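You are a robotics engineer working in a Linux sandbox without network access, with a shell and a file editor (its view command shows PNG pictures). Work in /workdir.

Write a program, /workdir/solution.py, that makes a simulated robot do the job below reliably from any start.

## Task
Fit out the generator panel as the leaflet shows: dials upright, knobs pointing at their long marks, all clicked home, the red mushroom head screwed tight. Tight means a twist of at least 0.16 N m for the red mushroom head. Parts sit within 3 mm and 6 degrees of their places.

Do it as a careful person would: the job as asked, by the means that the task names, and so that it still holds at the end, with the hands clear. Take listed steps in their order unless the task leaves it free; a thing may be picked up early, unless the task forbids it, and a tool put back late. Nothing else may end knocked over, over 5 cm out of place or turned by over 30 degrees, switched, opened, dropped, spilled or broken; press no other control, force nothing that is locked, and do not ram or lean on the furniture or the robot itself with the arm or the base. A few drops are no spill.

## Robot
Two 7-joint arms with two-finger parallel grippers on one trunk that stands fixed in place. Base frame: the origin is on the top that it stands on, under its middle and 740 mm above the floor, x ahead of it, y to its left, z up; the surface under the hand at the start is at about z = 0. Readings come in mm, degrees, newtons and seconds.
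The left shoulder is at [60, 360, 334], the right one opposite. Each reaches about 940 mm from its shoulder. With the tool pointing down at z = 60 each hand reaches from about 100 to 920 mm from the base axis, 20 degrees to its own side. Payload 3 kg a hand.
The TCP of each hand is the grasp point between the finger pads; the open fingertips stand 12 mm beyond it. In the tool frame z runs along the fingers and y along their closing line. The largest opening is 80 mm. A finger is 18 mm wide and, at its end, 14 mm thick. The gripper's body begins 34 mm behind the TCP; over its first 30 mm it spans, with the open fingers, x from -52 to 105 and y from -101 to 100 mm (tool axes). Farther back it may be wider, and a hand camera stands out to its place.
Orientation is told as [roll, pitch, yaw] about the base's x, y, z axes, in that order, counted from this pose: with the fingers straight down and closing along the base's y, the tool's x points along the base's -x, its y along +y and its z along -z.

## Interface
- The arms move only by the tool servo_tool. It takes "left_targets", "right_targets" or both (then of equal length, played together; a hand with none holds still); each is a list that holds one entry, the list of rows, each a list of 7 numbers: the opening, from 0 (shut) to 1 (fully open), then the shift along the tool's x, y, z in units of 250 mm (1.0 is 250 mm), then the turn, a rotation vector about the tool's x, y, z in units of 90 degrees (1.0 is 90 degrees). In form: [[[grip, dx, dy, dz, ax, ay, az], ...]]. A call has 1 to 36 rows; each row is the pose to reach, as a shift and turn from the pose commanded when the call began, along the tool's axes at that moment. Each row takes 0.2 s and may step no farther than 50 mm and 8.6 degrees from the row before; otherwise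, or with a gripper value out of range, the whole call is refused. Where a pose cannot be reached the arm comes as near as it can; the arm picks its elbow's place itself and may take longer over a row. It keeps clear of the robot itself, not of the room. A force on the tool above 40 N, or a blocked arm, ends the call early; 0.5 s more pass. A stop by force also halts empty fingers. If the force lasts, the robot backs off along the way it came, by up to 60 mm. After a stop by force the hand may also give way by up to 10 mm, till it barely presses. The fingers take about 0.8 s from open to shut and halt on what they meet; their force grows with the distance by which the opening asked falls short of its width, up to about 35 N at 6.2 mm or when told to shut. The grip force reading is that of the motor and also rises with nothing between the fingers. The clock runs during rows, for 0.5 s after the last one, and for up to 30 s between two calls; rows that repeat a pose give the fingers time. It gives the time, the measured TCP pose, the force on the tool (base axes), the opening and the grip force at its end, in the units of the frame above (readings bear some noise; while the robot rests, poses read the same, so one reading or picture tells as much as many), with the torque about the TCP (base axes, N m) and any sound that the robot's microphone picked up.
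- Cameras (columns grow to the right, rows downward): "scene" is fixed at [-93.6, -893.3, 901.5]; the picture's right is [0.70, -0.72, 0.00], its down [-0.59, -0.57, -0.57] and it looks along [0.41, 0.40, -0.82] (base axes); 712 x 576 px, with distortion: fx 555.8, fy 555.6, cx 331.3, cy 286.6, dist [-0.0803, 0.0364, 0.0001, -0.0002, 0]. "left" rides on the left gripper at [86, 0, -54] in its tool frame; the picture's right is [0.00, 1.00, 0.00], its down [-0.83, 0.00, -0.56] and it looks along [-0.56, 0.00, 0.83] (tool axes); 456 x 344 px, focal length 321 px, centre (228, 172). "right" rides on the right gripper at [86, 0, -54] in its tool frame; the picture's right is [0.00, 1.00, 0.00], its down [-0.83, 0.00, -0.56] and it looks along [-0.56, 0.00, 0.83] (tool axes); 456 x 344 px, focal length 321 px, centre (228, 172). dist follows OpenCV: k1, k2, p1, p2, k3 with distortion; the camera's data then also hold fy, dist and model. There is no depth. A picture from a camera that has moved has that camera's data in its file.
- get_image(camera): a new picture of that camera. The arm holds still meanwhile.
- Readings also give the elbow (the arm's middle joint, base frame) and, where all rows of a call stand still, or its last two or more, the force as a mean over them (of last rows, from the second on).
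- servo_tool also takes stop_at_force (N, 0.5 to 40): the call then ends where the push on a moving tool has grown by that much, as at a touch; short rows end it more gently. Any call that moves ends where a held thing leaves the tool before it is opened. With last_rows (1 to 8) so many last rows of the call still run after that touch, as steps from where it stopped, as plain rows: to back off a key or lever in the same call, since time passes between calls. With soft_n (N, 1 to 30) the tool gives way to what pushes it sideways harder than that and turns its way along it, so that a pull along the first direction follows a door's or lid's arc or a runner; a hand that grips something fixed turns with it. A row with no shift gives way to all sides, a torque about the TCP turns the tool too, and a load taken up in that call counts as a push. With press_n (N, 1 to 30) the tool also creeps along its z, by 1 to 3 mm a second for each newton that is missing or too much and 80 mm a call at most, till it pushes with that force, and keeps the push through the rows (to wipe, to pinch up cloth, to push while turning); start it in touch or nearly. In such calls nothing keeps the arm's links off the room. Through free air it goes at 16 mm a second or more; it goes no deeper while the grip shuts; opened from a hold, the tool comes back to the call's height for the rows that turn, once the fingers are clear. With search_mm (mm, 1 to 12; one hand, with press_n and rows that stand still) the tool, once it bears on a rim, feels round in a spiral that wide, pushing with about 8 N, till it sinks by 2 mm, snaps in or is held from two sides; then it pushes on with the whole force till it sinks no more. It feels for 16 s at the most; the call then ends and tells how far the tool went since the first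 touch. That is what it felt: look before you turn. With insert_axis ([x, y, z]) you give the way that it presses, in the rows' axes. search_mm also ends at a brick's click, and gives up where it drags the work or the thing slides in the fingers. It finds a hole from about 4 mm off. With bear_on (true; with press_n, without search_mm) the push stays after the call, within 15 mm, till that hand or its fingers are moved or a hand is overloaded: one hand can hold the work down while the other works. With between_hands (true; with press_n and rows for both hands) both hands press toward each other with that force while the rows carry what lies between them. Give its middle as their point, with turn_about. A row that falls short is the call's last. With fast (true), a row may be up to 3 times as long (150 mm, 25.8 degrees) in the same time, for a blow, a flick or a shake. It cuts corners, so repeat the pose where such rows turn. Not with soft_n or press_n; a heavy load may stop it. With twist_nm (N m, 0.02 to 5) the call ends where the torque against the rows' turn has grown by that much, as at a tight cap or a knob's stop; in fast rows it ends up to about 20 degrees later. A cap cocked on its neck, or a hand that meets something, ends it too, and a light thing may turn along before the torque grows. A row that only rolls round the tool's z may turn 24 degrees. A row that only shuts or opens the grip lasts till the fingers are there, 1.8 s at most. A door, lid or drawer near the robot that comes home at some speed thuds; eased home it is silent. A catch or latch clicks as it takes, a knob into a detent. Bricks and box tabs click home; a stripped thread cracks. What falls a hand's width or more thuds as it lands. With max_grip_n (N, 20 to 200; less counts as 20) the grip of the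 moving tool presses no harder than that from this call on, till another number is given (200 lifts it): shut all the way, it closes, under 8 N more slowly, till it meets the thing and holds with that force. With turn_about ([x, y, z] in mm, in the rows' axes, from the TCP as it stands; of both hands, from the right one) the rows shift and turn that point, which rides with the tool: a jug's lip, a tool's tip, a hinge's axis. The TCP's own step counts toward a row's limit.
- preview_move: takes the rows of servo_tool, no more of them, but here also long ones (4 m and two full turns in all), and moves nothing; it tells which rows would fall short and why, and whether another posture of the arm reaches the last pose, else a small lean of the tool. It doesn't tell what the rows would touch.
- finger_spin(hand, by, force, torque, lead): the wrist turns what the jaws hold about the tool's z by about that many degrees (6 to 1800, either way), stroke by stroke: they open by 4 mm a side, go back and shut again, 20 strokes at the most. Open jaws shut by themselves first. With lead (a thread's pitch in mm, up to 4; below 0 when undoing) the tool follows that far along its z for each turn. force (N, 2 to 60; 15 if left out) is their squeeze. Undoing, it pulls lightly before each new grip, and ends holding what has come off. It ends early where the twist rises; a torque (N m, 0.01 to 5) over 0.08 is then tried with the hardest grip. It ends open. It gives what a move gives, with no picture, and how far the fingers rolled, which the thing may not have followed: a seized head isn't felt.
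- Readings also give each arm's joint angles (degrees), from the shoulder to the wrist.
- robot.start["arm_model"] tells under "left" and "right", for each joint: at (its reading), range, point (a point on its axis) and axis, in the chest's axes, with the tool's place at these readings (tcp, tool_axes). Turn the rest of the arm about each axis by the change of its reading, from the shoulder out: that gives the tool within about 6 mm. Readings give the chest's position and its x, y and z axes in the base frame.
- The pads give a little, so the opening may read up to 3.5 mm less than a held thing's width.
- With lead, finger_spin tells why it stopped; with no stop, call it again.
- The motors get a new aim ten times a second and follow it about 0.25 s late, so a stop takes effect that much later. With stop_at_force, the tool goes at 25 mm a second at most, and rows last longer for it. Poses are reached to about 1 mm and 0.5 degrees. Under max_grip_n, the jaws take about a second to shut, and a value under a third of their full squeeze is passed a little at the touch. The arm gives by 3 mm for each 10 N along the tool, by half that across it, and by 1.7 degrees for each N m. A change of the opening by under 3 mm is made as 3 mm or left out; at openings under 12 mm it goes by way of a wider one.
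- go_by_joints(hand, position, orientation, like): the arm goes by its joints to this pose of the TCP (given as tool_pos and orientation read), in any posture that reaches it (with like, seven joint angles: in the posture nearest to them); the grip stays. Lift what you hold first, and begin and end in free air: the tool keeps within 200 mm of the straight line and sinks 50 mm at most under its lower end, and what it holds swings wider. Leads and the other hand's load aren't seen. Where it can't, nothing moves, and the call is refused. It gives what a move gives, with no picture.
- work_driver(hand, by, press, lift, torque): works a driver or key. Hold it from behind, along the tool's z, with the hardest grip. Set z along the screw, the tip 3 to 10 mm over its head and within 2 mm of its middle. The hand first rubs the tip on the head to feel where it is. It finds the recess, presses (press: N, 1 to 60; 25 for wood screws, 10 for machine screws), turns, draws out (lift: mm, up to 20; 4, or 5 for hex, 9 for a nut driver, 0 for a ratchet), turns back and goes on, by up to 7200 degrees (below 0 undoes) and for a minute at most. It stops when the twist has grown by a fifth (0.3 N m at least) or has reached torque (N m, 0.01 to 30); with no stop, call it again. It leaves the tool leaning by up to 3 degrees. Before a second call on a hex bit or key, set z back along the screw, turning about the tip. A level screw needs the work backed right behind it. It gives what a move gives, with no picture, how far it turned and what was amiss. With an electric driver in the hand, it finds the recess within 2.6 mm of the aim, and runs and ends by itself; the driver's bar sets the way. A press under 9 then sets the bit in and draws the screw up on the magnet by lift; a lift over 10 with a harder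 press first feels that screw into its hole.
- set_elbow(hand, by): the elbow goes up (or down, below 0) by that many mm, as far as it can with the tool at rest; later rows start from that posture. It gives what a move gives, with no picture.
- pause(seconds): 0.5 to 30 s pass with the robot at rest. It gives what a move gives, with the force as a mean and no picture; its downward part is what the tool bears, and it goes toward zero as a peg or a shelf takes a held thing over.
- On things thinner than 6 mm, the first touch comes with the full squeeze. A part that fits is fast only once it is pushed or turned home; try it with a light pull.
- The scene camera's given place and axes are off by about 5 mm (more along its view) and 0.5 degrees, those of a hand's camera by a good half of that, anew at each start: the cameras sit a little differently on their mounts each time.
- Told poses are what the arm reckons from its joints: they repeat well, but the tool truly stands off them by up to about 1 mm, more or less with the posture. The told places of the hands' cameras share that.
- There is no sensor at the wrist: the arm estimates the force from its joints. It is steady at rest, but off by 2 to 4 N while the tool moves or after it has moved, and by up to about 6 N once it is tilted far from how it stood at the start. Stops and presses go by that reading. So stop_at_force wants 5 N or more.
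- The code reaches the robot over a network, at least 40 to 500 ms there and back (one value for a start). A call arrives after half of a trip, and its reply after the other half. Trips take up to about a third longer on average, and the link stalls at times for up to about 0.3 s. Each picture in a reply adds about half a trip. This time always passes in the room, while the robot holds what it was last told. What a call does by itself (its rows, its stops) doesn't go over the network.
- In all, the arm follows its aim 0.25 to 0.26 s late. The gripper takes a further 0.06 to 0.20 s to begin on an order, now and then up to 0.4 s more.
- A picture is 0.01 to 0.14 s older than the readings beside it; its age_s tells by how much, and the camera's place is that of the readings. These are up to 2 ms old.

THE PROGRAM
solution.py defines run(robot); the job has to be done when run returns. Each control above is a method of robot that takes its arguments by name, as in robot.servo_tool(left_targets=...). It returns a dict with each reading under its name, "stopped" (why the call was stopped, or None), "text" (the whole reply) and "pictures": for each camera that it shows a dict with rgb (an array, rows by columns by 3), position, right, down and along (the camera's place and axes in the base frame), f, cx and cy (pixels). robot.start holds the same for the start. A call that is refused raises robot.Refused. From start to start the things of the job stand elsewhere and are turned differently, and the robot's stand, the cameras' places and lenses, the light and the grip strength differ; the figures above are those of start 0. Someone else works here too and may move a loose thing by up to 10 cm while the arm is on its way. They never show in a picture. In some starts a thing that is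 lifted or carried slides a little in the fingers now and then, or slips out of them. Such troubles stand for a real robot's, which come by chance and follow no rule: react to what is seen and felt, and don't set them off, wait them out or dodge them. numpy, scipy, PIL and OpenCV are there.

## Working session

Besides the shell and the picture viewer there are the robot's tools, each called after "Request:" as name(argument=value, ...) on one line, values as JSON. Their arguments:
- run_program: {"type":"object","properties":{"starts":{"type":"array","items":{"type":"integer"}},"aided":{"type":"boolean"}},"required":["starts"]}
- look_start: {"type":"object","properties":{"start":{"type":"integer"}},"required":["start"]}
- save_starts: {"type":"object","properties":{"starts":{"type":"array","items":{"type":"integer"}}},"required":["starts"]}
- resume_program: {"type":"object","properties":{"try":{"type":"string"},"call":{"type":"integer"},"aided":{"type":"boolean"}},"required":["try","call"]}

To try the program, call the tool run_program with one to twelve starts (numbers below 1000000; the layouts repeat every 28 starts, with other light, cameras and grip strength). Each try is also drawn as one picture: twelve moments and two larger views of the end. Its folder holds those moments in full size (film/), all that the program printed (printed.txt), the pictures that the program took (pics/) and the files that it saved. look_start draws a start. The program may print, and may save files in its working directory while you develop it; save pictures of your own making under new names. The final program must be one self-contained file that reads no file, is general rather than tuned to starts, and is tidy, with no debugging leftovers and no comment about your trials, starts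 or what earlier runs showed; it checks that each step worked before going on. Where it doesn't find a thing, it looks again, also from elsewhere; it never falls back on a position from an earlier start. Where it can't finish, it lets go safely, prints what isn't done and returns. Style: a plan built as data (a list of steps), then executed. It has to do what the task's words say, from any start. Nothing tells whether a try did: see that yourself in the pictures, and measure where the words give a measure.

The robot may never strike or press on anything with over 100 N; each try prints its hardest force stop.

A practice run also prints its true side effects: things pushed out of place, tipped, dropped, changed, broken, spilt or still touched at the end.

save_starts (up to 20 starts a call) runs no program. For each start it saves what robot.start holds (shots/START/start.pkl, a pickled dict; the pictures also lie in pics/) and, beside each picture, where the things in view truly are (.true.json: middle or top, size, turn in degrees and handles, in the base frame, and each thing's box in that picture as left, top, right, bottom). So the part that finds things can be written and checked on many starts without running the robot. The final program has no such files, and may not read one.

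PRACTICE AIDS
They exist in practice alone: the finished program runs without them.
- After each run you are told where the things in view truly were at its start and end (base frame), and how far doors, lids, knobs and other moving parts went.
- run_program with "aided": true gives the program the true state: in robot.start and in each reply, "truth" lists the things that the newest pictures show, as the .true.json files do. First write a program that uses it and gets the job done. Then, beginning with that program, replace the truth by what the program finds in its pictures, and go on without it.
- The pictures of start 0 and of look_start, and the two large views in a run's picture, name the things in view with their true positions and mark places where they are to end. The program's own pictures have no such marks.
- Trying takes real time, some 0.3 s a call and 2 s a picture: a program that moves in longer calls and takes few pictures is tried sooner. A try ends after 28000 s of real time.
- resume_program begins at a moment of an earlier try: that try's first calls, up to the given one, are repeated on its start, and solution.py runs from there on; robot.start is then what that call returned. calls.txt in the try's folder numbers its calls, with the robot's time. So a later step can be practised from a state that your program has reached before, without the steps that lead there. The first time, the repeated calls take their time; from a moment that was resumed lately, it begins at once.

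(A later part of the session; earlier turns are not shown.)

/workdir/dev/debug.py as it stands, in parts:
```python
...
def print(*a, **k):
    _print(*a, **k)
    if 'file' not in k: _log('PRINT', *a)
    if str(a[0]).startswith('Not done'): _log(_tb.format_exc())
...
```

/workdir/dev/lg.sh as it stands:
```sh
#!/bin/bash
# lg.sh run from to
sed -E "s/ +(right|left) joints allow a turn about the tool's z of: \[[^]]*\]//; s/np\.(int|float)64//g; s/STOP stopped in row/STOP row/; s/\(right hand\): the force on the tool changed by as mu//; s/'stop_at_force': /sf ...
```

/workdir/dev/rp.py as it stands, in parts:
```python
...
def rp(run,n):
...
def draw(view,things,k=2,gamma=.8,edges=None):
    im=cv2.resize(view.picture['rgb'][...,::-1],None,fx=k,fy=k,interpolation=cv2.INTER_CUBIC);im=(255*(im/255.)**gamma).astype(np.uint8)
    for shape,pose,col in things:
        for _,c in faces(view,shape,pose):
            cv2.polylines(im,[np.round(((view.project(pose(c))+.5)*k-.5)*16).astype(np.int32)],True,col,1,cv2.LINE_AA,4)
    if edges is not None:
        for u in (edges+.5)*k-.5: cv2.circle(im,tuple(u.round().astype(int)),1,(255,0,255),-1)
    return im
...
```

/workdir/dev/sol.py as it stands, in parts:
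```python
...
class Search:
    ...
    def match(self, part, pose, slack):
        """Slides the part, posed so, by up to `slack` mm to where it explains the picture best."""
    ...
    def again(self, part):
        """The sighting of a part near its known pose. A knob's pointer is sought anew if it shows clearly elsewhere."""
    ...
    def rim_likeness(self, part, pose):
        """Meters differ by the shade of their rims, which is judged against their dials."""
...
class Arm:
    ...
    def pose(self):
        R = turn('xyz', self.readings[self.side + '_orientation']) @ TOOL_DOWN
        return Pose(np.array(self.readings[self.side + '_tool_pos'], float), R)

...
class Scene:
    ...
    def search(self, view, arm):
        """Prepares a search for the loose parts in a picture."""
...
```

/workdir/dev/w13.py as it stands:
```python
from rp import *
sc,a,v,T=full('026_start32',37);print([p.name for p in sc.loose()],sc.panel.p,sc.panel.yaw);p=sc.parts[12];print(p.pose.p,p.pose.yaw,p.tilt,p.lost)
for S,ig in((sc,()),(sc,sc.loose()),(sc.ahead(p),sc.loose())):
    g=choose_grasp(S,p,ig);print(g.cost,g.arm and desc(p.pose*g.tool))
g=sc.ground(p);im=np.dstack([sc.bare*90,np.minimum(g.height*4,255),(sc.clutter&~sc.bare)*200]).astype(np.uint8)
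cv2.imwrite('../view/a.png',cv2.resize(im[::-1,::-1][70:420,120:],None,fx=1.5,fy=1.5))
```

```bash
cd /workdir/dev; python w13.py | tail -3; ./lg.sh 026_start44 244 270 150 | grep -v "PIC\|servo"; echo; ./lg.sh 026_start48 128 135 150 | grep -v "PIC"; echo; ./lg.sh 026_start28 43 53 150 | grep "PIC\|review\|plan"; ./lg.sh 026_start28 71 80 150 | grep "PIC\|review\|plan"; ./lg.sh 026_start51 85 94 150 | grep "PIC\|review\|plan"; echo;  ./lg.sh 026_start50 270 300 170 | grep -v "PIC"
```

```text
24.518962810258696 y-74 l55 r20 z39
24.518962810258696 y-74 l55 r20 z39
24.518962810258696 y-74 l55 r20 z39
[244  741s]    l go_by [ 322.9 -140.   231.5] y-121.2 l24.9 r0.2 w79.9 F [ 0.9  0.2 -1.8]   
[246  744s]    l go_by [ 323.6 -120.8  164.1] y-61.0 l7.9 r0.1 w79.9 F [ 1.6 -0.6 -0.3]   
[247  745s] calibrate [ 329.5 -249.6   50. ] yaw 0.11 mount [-1.11, 1.67, -2.86, 0.07, -0.18, -0.22] err 0.10 (0.2s)
[248  746s]    l go_by_joints REFUSED go_by_joints was refused: it found no way there; nothing moved
[249  748s]    l go_by [130.3 -13.5 340.1] y-79.2 l9.9 r0.1 w79.9 F [ 1.6 -1.   0. ]   
[250  748s]    l go_by_joints REFUSED go_by_joints was refused: it found no way there; nothing moved
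[250  748s] PRINT black button: go_by_joints was refused: it found no way there; nothing moved
[250  752s] plan_grasp black button cost 39.9 left [ 208.6 -423.7   41.4] y27.0 l30.0 r0.0 RELAY tilt 0
[251  755s]    l go_by [130.5 -13.7 340. ] y-79.2 l10.1 r0.0 w79.9 F [ 1.5 -0.7 -0.1]   
[252  756s]    l go_by [130.5 -13.7 340. ] y-79.2 l10.1 r0.0 w79.9 F [ 1.5 -0.5  0. ]   
[253  759s]    l go_by [ 209.1 -423.8  159.5] y26.8 l30.0 r0.2 w79.9 F [ 1.   0.5 -0.9]   
[256  761s] review black button err [-0.4 -0.1  0. ] yaw 0.4 tilt 0.0/0 foot 0.0/0.0 (0.1s)
[260  773s]    l go_by [272.8  -4.3 159.6] y-60.2 l30.0 r0.0 w27.0 F [ 0.3 -2.9 -1.2]   
[266  786s] plan_grasp black button cost 1.2 right [272.   -4.   41.4] y30.0 l30.0 r0.0 direct tilt 0
[267  790s]    l go_by [379.6 559.7 559.8] y30.2 l-0.1 r-0.3 w36.0 F [ 1.3  0.2 -0.2]   
[268  792s]    r go_by [271.9  -4.2 159.9] y30.0 l30.0 r0.0 w36.0 F [ 0.  -2.  -0.1]   

[128  487s]    r servo [ 470.7 -539.7   40.6] y157.3 l20.0 r0.3 w35.9 F [ 2.3 -0.1 -1.3] {sf(8)}  
[129  488s]    r servo [ 470.7 -539.8   40.7] y157.3 l20.1 r0.3 w27.1 F [ 2.5 -0.1 -1.2]   
[130  492s]    r servo [ 471.5 -540.2  160.5] y157.3 l20.1 r0.2 w27.1 F [ 1.3 -1.1 -2.6]   
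[131  493s]    r go_by_joints REFUSED go_by_joints was refused: it found no way there; nothing moved
[132  494s]    r go_by_joints REFUSED go_by_joints was refused: it found no way there; nothing moved
[132  494s] PRINT white lamp: go_by_joints was refused: it found no way there; nothing moved
[133  496s]    r go_by_joints REFUSED go_by_joints was refused: it found no way there; nothing moved
[134  502s]    r go_by [283.2 -52.1 340.1] y54.2 l10.1 r-0.3 w27.1 F [-0.3 -1.2 -0.9]   
[135  504s]    r go_by [284.6 -51.8 160.1] y52.6 l19.8 r0.2 w27.1 F [ 0.1  0.7 -1.6]   

[ 43  133s] plan_grasp grey meter cost 1.6 right [ 439.7 -137.1   46.4] y-8.4 l15.0 r0.0 direct tilt 0.0
[ 47  138s]    r PIC p015
[ 47  138s] review red mushroom head (0.6s)
[ 51  144s]    r PIC p016
[ 51  145s] review white meter; yellow collar; red mushroom head; grey meter err [ 0.2  0.3 -0.5] yaw -0.4 tilt 0.0/0 foot -0.0/0.0 (0.9s)
[ 51  145s] plan_grasp grey meter cost 1.6 right [ 439.2 -136.7   46.4] y-8.4 l15.0 r0.0 direct tilt 0
[ 71  225s] plan_grasp white meter cost 1.8 right [ 290.6 -149.5   46.4] y17.5 l15.0 r0.0 direct tilt 0
[ 75  237s]    r PIC p019
[ 75  242s] review black knob (5.1s)
[ 79  248s]    r PIC p020
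[ 79  252s] review red mushroom head; black knob; white meter err [-0.2 -0.1 -0.5] yaw -1.4 tilt 0.0/0 foot 0.0/0.0 (3.6s)
[ 79  253s] plan_grasp white meter cost 1.8 right [ 290.8 -152.1   46.4] y17.6 l15.0 r0.0 direct tilt 0
[ 85  287s] plan_grasp white meter cost 1.4 right [ 430.2 -149.9   46.4] y15.0 l15.0 r0.0 direct tilt 0
[ 89  298s]    r PIC p022
[ 89  299s] review yellow collar (1.1s)
[ 93  306s]    r PIC p023
[ 93  307s] review yellow collar; red mushroom head; black knob; white meter err [ 0.7 -0.4 -0.5] yaw -0.0 tilt 0.0/0 foot 0.0/0.0 (1.0s)
[ 93  307s] plan_grasp white meter cost 1.4 right [ 430.7 -149.4   46.4] y15.0 l15.0 r0.0 direct tilt 0

[270  785s] review black button err [-0.2  0.4  0. ] yaw 0.1 tilt 0.0/0 foot 0.0/0.0 (0.1s)
[271  788s]    r servo [ 200.  -639.3   41. ] y-108.9 l29.8 r-0.1 w36.1 F [-1.9 -1.2  0.9] {sf(8)}  
[272  789s]    r servo [ 200.  -639.3   41. ] y-108.9 l29.8 r-0.1 w27.2 F [-1.8 -1.4  1.3]   
[273  792s]    r servo [ 199.3 -638.7  160.6] y-108.9 l29.8 r-0.1 w27.2 F [-1.2 -1.4 -0.6]   
[274  796s]    r go_by [ 280.9 -454.3  159.7] y-0.4 l30.3 r0.0 w27.2 F [-2.7 -0.9 -0.5]   
[275  798s]    r servo [ 268.4 -449.6  122.6] y0.0 l29.8 r-0.3 w27.2 F [-2.1 -0.4 -0.7]   
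[277  801s]    r servo [ 268.3 -449.7  102.6] y-0.0 l29.7 r0.3 w27.2 F [-2.8 -0.6  0.5] {sf(10)}  
[278  802s] panel_seen HELD black button err [-0.2 -0.6  0.6] yaw -0.0 tilt 0.4/0 foot 61.6/62.0; panel shift [ 0.6 -0.3 -0. ] (0.0s)
[279  803s]    r servo [ 269.4 -450.   100.4] y-0.0 l30.3 r0.0 w27.2 F [-2.4  0.1 -0.5]   
[280  809s]    r servo [ 268.9 -449.7   70.4] y-0.5 l30.0 r-0.2 w27.2 F [-1.6  0.3 -0.3] {sf(12)}  
[281  812s]    r servo [ 268.8 -449.8   67.3] y-0.4 l30.1 r-0.2 w27.2 F [-2.4 -1.2 -1.1] {sf(22)} STOP row 12  heard: snap
[282  813s]    r servo [ 267.9 -449.4   67.2] y-0.5 l29.9 r0.3 w36.1 F [-2.4 -1.  -0.1]   
[283  815s]    r servo [ 280.  -454.   160.6] y-0.5 l29.8 r0.3 w36.1 F [-1.6  0.1 -1.4]   
[283  815s] ===== black knob
[283  816s] plan_grasp black knob cost 7.5 right [ 286.2 -221.8   20.5] y41.1 l40.0 r0.0 direct tilt 0
[284  819s]    r go_by [ 286.5 -221.9  159.5] y41.1 l39.9 r0.2 w36.1 F [-1.8 -0.4 -1.2]   
[285  820s]    r servo [ 285.9 -221.6   75.3] y41.1 l40.1 r0.1 w33.1 F [-2.2  0.  -0.6]   
[287  821s] review black knob err [ 0.3  0.8 -0.5] yaw 0.2 tilt 0.0/0 foot 0.0/0.0; blue knob (0.1s)
[288  825s]    r servo [ 287.3 -222.4   21.2] y39.6 l40.0 r-0.4 w33.1 F [-0.8 -0.5  0.6] {sf(8)}  
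[289  826s]    r servo [ 287.3 -222.5   21.1] y39.6 l40.0 r-0.4 w24.1 F [-1.1 -0.7  0.3]   
[290  830s]    r servo [ 287.2 -223.   160.3] y39.6 l40.0 r-0.4 w24.1 F [-2.1  0.3 -1.5]   
[291  833s]    r go_by [ 269.5 -508.8  160. ] y52.3 l40.1 r0.2 w23.8 F [-1.2 -0.4 -0.8]   
[292  835s]    r servo [ 266.9 -507.7  127. ] y52.7 l39.7 r-0.2 w23.8 F [-0.7 -0.3  0. ]   
[294  839s]    r servo [ 268.  -507.1   96.2] y52.0 l40.3 r-0.2 w23.8 F [-1.3 -0.4 -0.7] {sf(10)}  
[295  840s] panel_seen HELD black knob err [ 0.1 -0.1 -0.4] yaw 6.5 tilt 0.3/0 foot 75.1/75.0; panel shift [ 0.7  0.3 -0.1] (0.0s)
[295  840s] load_seen err [ 0.1 -0.1 -0.4] yaw 3.1 tilt 0.3/0 foot 75.1/75.0 (0.0s)
[296  842s]    r servo [ 268.2 -506.9   94.5] y55.6 l40.0 r0.3 w23.8 F [-2.3 -0.5 -1.2]   
[297  846s]    r servo [ 268.6 -508.2   74.7] y55.6 l40.0 r-0.2 w23.8 F [-3.9  0.6 -0.4] {sf(12)}  
[298  851s]    r servo [ 268.  -507.9   71. ] y56.2 l39.8 r-0.2 w23.8 F [-2.4 -0.5 -0.4] {sf(22)} STOP row 14  heard: snap
[299  852s]    r servo [ 268.1 -507.9   70.9] y56.3 l39.8 r-0.2 w33.8 F [-1.8 -0.4 -0.4]   
[300  854s]    r servo [ 269.6 -509.   160.2] y55.9 l39.7 r0.2 w33.8 F [-1.6 -0.1 -1.8]   
[300  854s] ===== blue knob
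[300  857s] plan_grasp blue knob cost 21.2 left [ 182.7 -293.    22.9] y-174.0 l-20.0 r14.0 RELAY tilt 0
```

```bash
cd /workdir/dev; grep -h -A1 "HELD.*knob" ../runs/02[2346]*/log.txt | python -c "
import sys,re
L=[l for l in sys.stdin if 'err' in l];o=[]
for a,b in zip(L,L[1:]):
    if 'HELD' in a and 'load_seen' in b:
        x=float(re.search(r'yaw (\S+)',a).group(1));y=float(re.search(r'yaw (\S+)',b).group(1));o.append((x,y))
print(' '.join('%.1f/%.1f'%(x,y) for x,y in o))
"; cat > w9.py <<'E'
from rp import *
ims=[]
for run,n,name in (('026_start28',15,'grey meter'),('026_start28',19,'white meter'),('026_start51',22,'white meter')):
    sc,a,v,T=rp(run,n);p=[p for p in sc.parts if p.name==name][0]
    se=sc.search(v,a);m=se.match(p,p.pose,5);s=se.again(p);print(run,n,m.evidence,s.evidence,s.seen,se.rim_likeness(p,s.pose),(s.pose.p-p.pose.p).round(1))
    im=draw(v,[(p.shape,s.pose,(0,255,0))],k=1);im[se.clutter]//=2;ims.append(im)
cv2.imwrite('../view/a.png',np.hstack(ims))
E
python w9.py
```

```text
-0.4/-0.4 -1.6/-1.9 -0.2/-0.4 0.8/0.5 0.1/0.2 0.0/0.0 -1.1/-1.8 -1.1/-0.9 -0.3/-0.6 -1.3/-0.8 -0.5/0.4 -0.3/-0.6 1.3/-0.3 0.4/0.0 0.2/-0.1 0.3/0.6 -0.4/-1.7 -0.8/-0.4 1.8/1.3 -0.7/-0.6 0.2/0.8 0.3/-0.1 -0.6/-1.3 0.2/-0.6 -0.8/-1.0 6.5/3.1 0.6/-0.3 0.3/0.6 0.4/1.3
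026_start28 15 -27.51561289391518 -22.009488352360666 1.0 0.9998636 [-0.5  0.2  0. ]
026_start28 19 -11.118835979287539 -11.064460790472909 1.0 0.999562 [ 0.4 -2.4  0. ]
026_start51 22 28.1838111685857 27.43000044020163 1.0 0.99111164 [0.5 0.3 0. ]
```

View /workdir/view/a.png

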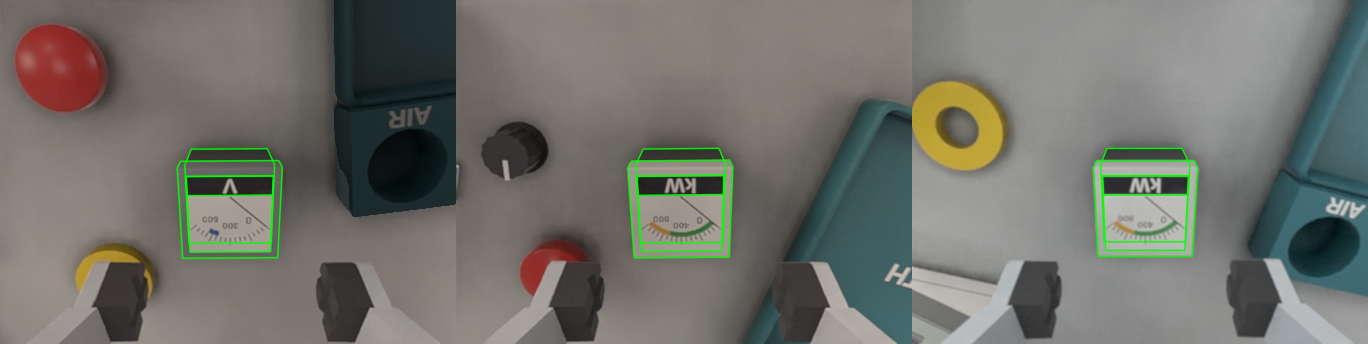

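```bash
cd /workdir; wc -l src/*.py; cat build.sh
```

```text
   71 src/10_head.py
  179 src/20_shapes.py
  159 src/30_vision.py
  259 src/35_find.py
  178 src/40_reach.py
  134 src/50_arm.py
  267 src/55_scene.py
  166 src/60_look.py
  352 src/70_handle.py
   45 src/80_plan.py
 1810 total
#!/bin/bash
# ./build.sh -> clean solution.py ; ./build.sh d -> with debug wrapper ; always refreshes dev/sol.py
cd /workdir; cat src/*.py > dev/sol.py
if [ "$1" = d ]; then cat src/*.py dev/debug.py $2 > solution.py; else cat src/*.py > solution.py; fi
python -m pyflakes dev/sol.py 2>/dev/null; python -c "import ast;ast.parse(open('solution.py').read())"
```

```bash
cd /workdir; cat src/10_head.py src/20_shapes.py src/30_vision.py
```

```text
"""Fits out the generator panel as its leaflet shows.

Lengths are in mm and angles in degrees, in the robot's base frame unless said otherwise.
"""
import re
from contextlib import suppress
from copy import copy
from dataclasses import dataclass, field, replace
from functools import lru_cache, partial
from itertools import product

import cv2
import numpy as np
from scipy.optimize import least_squares
from scipy.spatial.transform import Rotation

UP = np.array([0.0, 0.0, 1.0])


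# ---------------------------------------------------------------- poses

def turn(axis, degrees):
    return Rotation.from_euler(axis, degrees, degrees=True).as_matrix()


def angle_of(rotation):
    return np.degrees(Rotation.from_matrix(rotation).magnitude())


def wrapped(degrees, period=360):
    return (degrees + period / 2) % period - period / 2


@dataclass(frozen=True)
class Pose:
    p: np.ndarray
    R: np.ndarray

    @staticmethod
    def upright(x, y, z=0.0, yaw=0.0):
        return Pose(np.array([x, y, z], float), turn('z', yaw))

    def __mul__(self, other):
        return Pose(self.p + self.R @ other.p, self.R @ other.R)

    def __call__(self, points):
        return self.p + np.asarray(points) @ self.R.T

    def inverse(self):
        return Pose(-self.R.T @ self.p, self.R.T)

    def shifted(self, shift):
        return Pose(self.p + shift, self.R)

    def at_height(self, z):
        return Pose(np.array([self.p[0], self.p[1], z]), self.R)

    def nudged(self, change, about=None):
        """The pose after a shift, change[:3], and a turn about a point, change[3:]."""
        about = self.p if about is None else about
        rotation = Rotation.from_rotvec(change[3:], degrees=True).as_matrix()
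        return Pose(about + change[:3] + rotation @ (self.p - about), rotation @ self.R)

    @property
    def yaw(self):
        return np.degrees(np.arctan2(-self.R[0, 1], self.R[1, 1]))

    @property
    def tilt(self):
        return np.degrees(np.arccos(np.clip(self.R[2, 2], -1, 1)))


# ---------------------------------------------------------------- what the things look like

# Colours, with the brightness of the panel's top as 1, and between which factors the light may scale them.
COLOURS = {
    'table': ((0.85, 0.85, 0.85), 0.65, 1.25), 'panel': ((0.92, 1.0, 0.965), 0.6, 1.15),
    'label': ((0.33, 0.33, 0.33), 0.5, 4.0), 'hole': ((0.1, 0.11, 0.1), 0.2, 6.0),
    'body': ((0.25, 0.25, 0.25), 0.3, 1.7), 'chrome': ((0.7, 0.7, 0.7), 0.4, 2.2),
    'dial': ((1.3, 1.3, 1.3), 0.88, 1.2), 'strip': ((0.4, 0.4, 0.4), 0.6, 1.6),
    'pointer': ((1.2, 1.2, 1.2), 0.6, 1.2), 'paper': ((1.2, 1.2, 1.2), 0.8, 1.2),
    'black': ((0.33, 0.33, 0.34), 0.5, 1.65), 'grey': ((0.7, 0.72, 0.75), 0.6, 1.2),
    'white': ((1.25, 1.25, 1.25), 0.82, 1.2), 'yellow': ((1.2, 1.0, 0.3), 0.45, 1.3),
    'green': ((0.35, 0.85, 0.48), 0.45, 1.4), 'blue': ((0.31, 0.5, 1.02), 0.5, 1.3),
    'red': ((1.03, 0.31, 0.3), 0.45, 1.3), 'navy': ((0.35, 0.49, 0.82), 0.5, 1.3),
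}
CODE = {name: code for code, name in enumerate(COLOURS)}
PALETTE = np.array([colour for colour, _, _ in COLOURS.values()], np.float32)
UNKNOWN = 255


# A shape is a list of convex pieces from the foot up: (colour, lower outline, upper outline).
# Once a part is mounted, its x axis points to the panel's far edge.

def circle(width, z, x=0.0, y=0.0):
    a = np.linspace(0, 2 * np.pi, 32, endpoint=False)
    return np.c_[x + width / 2 * np.cos(a), y + width / 2 * np.sin(a), np.full(len(a), z)]


def oblong(length, width, z, x=0.0, y=0.0):
    return np.array([x, y, z]) + np.array([[1, 1, 0], [-1, 1, 0], [-1, -1, 0], [1, -1, 0]]) * [length / 2, width / 2, 0]


def square(width, z):
    return oblong(width, width, z)


def stack(outline, colour, *levels):
    """The pieces between successive (width, height) levels."""
    return [(colour, outline(*low), outline(*high)) for low, high in zip(levels, levels[1:])]


def decal(colour, outline):
    return [(colour, outline, outline)]


def corners_of(shape):
    return np.vstack([outline for _, *outlines in shape for outline in outlines])


def meter(colour):
    return (stack(square, 'body', (43.6, 0), (43.6, 30)) + stack(square, colour, (47.6, 30), (47.6, 40.5))
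            + decal('dial', square(39.8, 41)) + decal('strip', oblong(9.5, 39.8, 41, x=-15.15)))


def lamp(colour):
    return (stack(circle, 'body', (18, 0), (21.2, 2), (21.2, 24)) + stack(circle, 'chrome', (28.4, 24), (28.4, 28.1))
            + stack(circle, colour, (27, 28.1), (27, 35.1), (22, 36.3), (10, 37.6)))


def button(colour):
    return (stack(square, 'body', (20.8, 0), (20.8, 24)) + stack(square, 'grey', (27.3, 24), (27.3, 34.5))
            + stack(square, colour, (22, 34.5), (22, 37.2)))


def knob(colour):
    return (stack(circle, colour, (29.8, 0), (29.8, 2.9)) + stack(circle, colour, (25.7, 2.9), (24.1, 18.8))
            + decal('pointer', oblong(11.2, 2.55, 18.8, x=7.3)))


def collar(colour):
    return stack(circle, colour, (48.2, 0), (48.2, 9)) + decal('grey', circle(22.8, 9))


def mushroom(colour):
    return (stack(circle, colour, (21.4, 0), (21.4, 10.5))
            + stack(circle, colour, (39.2, 10.5), (39.2, 21), (34, 23), (22, 25)))


@dataclass(frozen=True)
class Kind:
    """A kind of part. Heights on the part count from its foot, `entry` and `home` from the panel's top."""
    draw: callable
    size: float          # its greatest width
    height: float
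    width: float         # where the fingers hold it
    finger_tips: tuple   # the height that they reach down to, and the highest at which they still hold
    square: bool
    symmetry: float      # the turn after which it looks the same; 0 if it is round
    entry: float         # where its foot meets the place
    home: float          # where its foot ends
    fastening: str
    leans: tuple         # of the hand that mounts it: the least, the best, the most
    rests: tuple         # the tilts at which it may lie once it has toppled
    steady: float        # the greatest tilt from which it is sure to fall back on its foot


METER = Kind(meter, 48, 41, 47.5, (32.5, 36), True, 360, 0, -30, 'click', (0, 14, 30), (86, 180), 20)
LAMP = Kind(lamp, 29, 38, 27, (26.5, 30.5), False, 0, 0, -24, 'click', (0, 21, 40), (81, 180), 10)
BUTTON = Kind(button, 28, 38, 27.2, (26.5, 30.5), True, 90, 0, -24, 'click', (0, 25, 40), (82, 180), 10)
KNOB = Kind(knob, 30, 19, 24.5, (5.5, 12), False, 360, 13, 1, 'click', (0, 25, 40), (96, 180), 30)
COLLAR = Kind(collar, 48, 9, 47, (2.5, 5.5), False, 0, 24, 0, 'loose', (-10, 0, 20), (), 0)
MUSHROOM = Kind(mushroom, 40, 26, 39, (9, 15), False, 0, 24, 15, 'thread', (0, 0, 0), (50, 90, 180), 20)


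@dataclass(eq=False)
class Part:
    name: str
    kind: Kind
    colour: str
    place: tuple             # on the panel's top, from its middle: toward the far edge, toward the left
    pose: Pose = None        # where it is believed to be
    tilt: float = 0.0        # at which it last lay on the table
    lost: bool = False       # whether it has to be looked for again
    stayed: bool = False     # whether the last search for it found it where it was believed to be
    mounted: bool = False
    shape: list = field(init=False)

    def __post_init__(self):
        self.shape = self.kind.draw(self.colour)

    @property
    def middle(self):
        return np.array([0, 0, self.kind.height / 2])

    @property
    def spot(self):
        """The point of the table under its middle."""
        return self.pose(self.middle) * [1, 1, 0]

    def lying(self, tilt):
        """Its pose with its middle over the origin, its head tilted toward x and its lowest point on the table."""
        tilted = Pose(np.zeros(3), turn('y', tilt))
        return tilted.shifted(-np.array([tilted(self.middle)[0], 0, tilted(corners_of(self.shape))[:, 2].min()]))


def leaflet_steps():
    """The job, in the order of the leaflet's steps."""
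    return [
        Part('black meter', METER, 'black', (60, 108)),
        Part('grey meter', METER, 'grey', (60, 34)),
        Part('white meter', METER, 'white', (60, -40)),
        Part('yellow collar', COLLAR, 'yellow', STUD_PLACE),
        Part('red mushroom head', MUSHROOM, 'red', STUD_PLACE),
        Part('white lamp', LAMP, 'white', (-5, 116)),
        Part('yellow lamp', LAMP, 'yellow', (-5, 58)),
        Part('green lamp', LAMP, 'green', (-5, 0)),
        Part('blue lamp', LAMP, 'blue', (-5, -58)),
        Part('red lamp', LAMP, 'red', (-5, -116)),
        Part('green button', BUTTON, 'green', (-62, 116)),
        Part('red button', BUTTON, 'red', (-62, 58)),
        Part('black button', BUTTON, 'black', (-62, 0)),
        Part('black knob', KNOB, 'black', (-62, -58)),
        Part('blue knob', KNOB, 'navy', (-62, -116)),
    ]


# The panel, from the middle of its top.
PANEL_HEIGHT = 50.0
STUD_PLACE = (60, -112)
PANEL_BOX = [('body', oblong(200, 300, -PANEL_HEIGHT), oblong(200, 300, 0))] + decal('panel', oblong(200, 300, 0))
PANEL_PRINT = sum(
    [decal('hole', oblong(45, 45, 0, 60, y)) + decal('label', oblong(9.5, 48, 0.5, 29.3, y)) for y in (108, 34, -40)]
    + [decal('hole', circle(22.3, 0, -5, y)) + decal('label', oblong(9.5, 48, 0.5, -26.3, y))
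       + decal('label', oblong(9.5, 48, 0.5, -84.4, y)) for y in (116, 58, 0, -58, -116)]
    + [decal('hole', oblong(22.3, 22.3, 0, -62, y)) for y in (116, 58, 0)], [])
PANEL_LUGS = [('chrome', oblong(26, 24, -PANEL_HEIGHT, 0, y), oblong(26, 24, 8 - PANEL_HEIGHT, 0, y)) for y in (-161, 161)]
SHAFT = stack(circle, 'chrome', (6, 0), (6, 13))
STUD = stack(circle, 'body', (21.6, 0), (21.6, 13.3), (17, 15.3)) + stack(circle, 'chrome', (8.2, 15.3), (8.2, 23))

# The leaflet's sheet, from the middle of its lower edge: x runs up its slope.
LEAFLET_SLOPE = 60.0
LEAFLET_SHEET = decal('paper', oblong(305, 420, 0, 152.5))
LEAFLET_PRINT = decal('table', oblong(325, 440, 0, 152.5)) + LEAFLET_SHEET + sum(
    (decal(colour, oblong(length, width, 0, x, y)) for colour, x, y, length, width in (
        ('table', 290, 70, 18, 265), ('strip', 230, 135, 60, 100), ('table', 220, 0, 50, 70),
        ('table', 210, -108, 45, 80), ('table', 122, 160, 45, 80), ('table', 130, 0, 50, 80),
        ('table', 130, -133, 50, 80), ('table', 45, 155, 62, 95), ('strip', 52, 0, 62, 100),
        ('strip', 48, -133, 68, 105))), [])


# ---------------------------------------------------------------- pictures

def unlikeness(image, colour, dim, bright):
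    """How far each pixel is from a colour in any light from dim to bright, up to a limit."""
    light = np.clip((image * colour).sum(-1) / (colour * colour).sum(-1), dim, bright)
    rest = image - light[..., None] * colour
    if colour.ndim == 1 and np.ptp(colour) > 0.2:
        hue = colour - colour.mean()
        rest = image - np.clip(image @ hue / (hue @ hue), dim, bright)[..., None] * colour
        rest = 1.4 * (rest - np.clip(rest.mean(-1, keepdims=True), -0.2, 0.4))
    return np.minimum(np.linalg.norm(rest, axis=2), 0.25)


class View:
    """A picture and its camera. `mount` is the shift and turn by which the camera sits off its given place."""

    def __init__(self, picture, mount=np.zeros(6), white=160.0):
        self.picture = picture
        self.image = picture['rgb'].astype(np.float32) / np.float32(white)
        self.size = self.image.shape[1::-1]
        self.unlikeness = {}
        self.remount(mount)

    def remount(self, mount):
        given = Rotation.from_matrix([self.picture[k] for k in ('right', 'down', 'along')]).as_matrix()
        self.origin = self.picture['position'] + mount[:3] @ given
        self.axes = Rotation.from_rotvec(mount[3:], degrees=True).as_matrix() @ given

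    def project(self, points):
        local = (points - self.origin) @ self.axes.T
        flat = local[..., :2] / np.maximum(local[..., 2:], 1.0)
        k1, k2 = self.picture.get('dist', (0, 0))[:2]
        r2 = np.minimum((flat ** 2).sum(-1, keepdims=True), 2.0)
        return flat * (1 + k1 * r2 + k2 * r2 ** 2) * self.picture['f'] + self.centre

    def cast(self, pixels, z):
        """Where the rays through these pixels meet the level z."""
        flat = (np.asarray(pixels) - self.centre) / self.picture['f']
        rays = flat @ self.axes[:2] + self.axes[2]
        return self.origin + rays * (z - self.origin[2]) / rays[..., 2:]

    @property
    def centre(self):
        return np.array([self.picture['cx'], self.picture['cy']]) - 0.5

    def inside(self, pixels, margin=0):
        return ((pixels >= margin) & (pixels <= np.subtract(self.size, 1 + margin))).all(-1)

    def unlike(self, code):
        if code not in self.unlikeness:
            self.unlikeness[code] = unlikeness(self.image, PALETTE[code], *list(COLOURS.values())[code][1:])
        return self.unlikeness[code]

    def sample(self, pixels):
        """Colours at a two-dimensional array of pixel places."""
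        pixels = pixels.astype(np.float32)
        return cv2.remap(self.image, pixels[..., 0], pixels[..., 1], cv2.INTER_CUBIC, borderMode=cv2.BORDER_REPLICATE)


def faces(view, shape, pose):
    """The outlines that a shape shows, the farthest first: (colour code, corners in the shape's axes)."""
    eye = pose.inverse()(view.origin)[2]
    shown = []
    below = [piece for piece in shape if piece[1][0, 2] <= eye]
    above = [piece for piece in shape if piece[1][0, 2] > eye and piece[1] is not piece[2]]
    for colour, low, high in above[::-1] + below:
        corners = np.vstack([low, high])
        hull = cv2.convexHull(view.project(pose(corners)).astype(np.float32), returnPoints=False)
        shown.append((CODE[colour], corners[hull[:, 0]]))
    return shown


def paint(canvas, view, shape, pose, code=None, scale=1, corner=(0, 0)):
    """Draws a shape's colour codes, or one code all over it, on a canvas that begins at the pixel `corner`."""
    for own, corners in faces(view, shape, pose):
        pixels = (view.project(pose(corners)) - corner + 0.5) * scale - 0.5
        cv2.fillConvexPoly(canvas, np.round(pixels * 16).astype(np.int32), own if code is None else code, shift=4)
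    return canvas


def cover(view, things, margin=0):
    """The pixels that these (shape, pose) pairs take up."""
    canvas = np.zeros(view.size[::-1], np.uint8)
    for shape, pose in things:
        paint(canvas, view, shape, pose, 1)
    return cv2.dilate(canvas, np.ones((2 * margin + 1,) * 2, np.uint8)) > 0


def find_edges(view, shape, pose, reach, hidden=None):
    """Looks for a shape's edges within `reach` pixels of where the pose puts them.

    Gives the points of the shape that were found, their pixels, the edges' normals and how many were looked for.
    """
    fine = 4
    canvas = paint(np.zeros(np.multiply(view.size[::-1], fine), np.uint8), view, shape, pose, scale=fine)
    points, normals, codes = [], [], []
    for code, corners in faces(view, shape, pose):
        pixels = view.project(pose(corners))
        steps = np.roll(pixels, -1, 0) - pixels
        lengths = np.linalg.norm(steps, axis=1) + 1e-9
        along = np.r_[0, np.cumsum(lengths)]
        places = np.arange(1.0, along[-1], 2.0)
        side = np.searchsorted(along, places) - 1
        share = ((places - along[side]) / lengths[side])[:, None]
        points.append(corners[side] * (1 - share) + np.roll(corners, -1, 0)[side] * share)
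        normals.append((steps / lengths[:, None])[side, ::-1] * [1, -1])
        codes.append(np.full(len(side), code))
    points, normals, codes = np.vstack(points), np.vstack(normals), np.concatenate(codes)
    pixels = view.project(pose(points))
    keep = view.inside(pixels, reach + 2)
    if hidden is not None:
        keep[keep] = ~hidden[tuple(np.round(pixels[keep]).astype(int).T[::-1])]
    points, normals, codes, pixels = points[keep], normals[keep], codes[keep], pixels[keep]
    inner, outer = (canvas[tuple(np.round((pixels + way * normals + 0.5) * fine - 0.5).astype(int).T[::-1])]
                    for way in (-0.6, 0.6))
    keep = (inner == codes) & (outer != codes)
    points, normals, pixels, inner, outer = points[keep], normals[keep], pixels[keep], inner[keep], outer[keep]
    if not len(points):
        return points, pixels, normals, 0
    offsets = np.arange(-reach - 0.75, reach + 0.76, 0.25)
    profiles = view.sample(pixels[:, None] + normals[:, None] * offsets[:, None])
    slopes = profiles[:, 4:] - profiles[:, :-4]
    beyond = np.where(outer[:, None] == CODE['table'], profiles[:, -1], PALETTE[outer])
    contrast = beyond - PALETTE[inner]
    contrast -= 0.6 * contrast.mean(1, keepdims=True)
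    strength = np.einsum('nsc,nc->ns', slopes, contrast / (np.linalg.norm(contrast, axis=1, keepdims=True) + 1e-6))
    rows, best = np.arange(len(points)), strength[:, 1:-1].argmax(1) + 1
    before, peak, after = (strength[rows, best + k] for k in (-1, 0, 1))
    found = (peak > 0.04) & (peak >= before) & (peak >= after)
    offset = offsets[best + 2] + 0.125 * (before - after) / np.minimum(before - 2 * peak + after, -1e-6)
    return points[found], (pixels + normals * offset[:, None])[found], normals[found], len(points)


def edge_errors(view, pose, edges):
    points, pixels, normals, _ = edges
    return ((view.project(pose(points)) - pixels) * normals).sum(1)


def softened(errors):
    """Errors in pixels, shrunk so that the large ones count less."""
    return errors * np.sqrt(2 / (1 + np.hypot(1, errors / 0.4)))


def fit(view, shape, posed, spread, hidden=None, reaches=(3, 2, 1.5, 1.5), guess=None, finder=find_edges):
    """Fits a shape to a picture. `posed` makes a pose from numbers that lie about `spread` round zero.

    Gives the numbers and the share of the shape's edges that the picture bears out.
    """
    spread = np.asarray(spread, float)
    numbers = np.zeros(len(spread)) if guess is None else guess
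    for reach in reaches:
        edges = finder(view, shape, posed(numbers), reach, hidden)
        if len(edges[0]) < 12:
            return numbers, 0.0
        numbers = least_squares(lambda x: np.r_[softened(edge_errors(view, posed(x), edges)), x / spread], numbers,
                                x_scale=spread, max_nfev=12).x
    return numbers, (abs(edge_errors(view, posed(numbers), edges)) < 0.9).sum() / edges[3]
```

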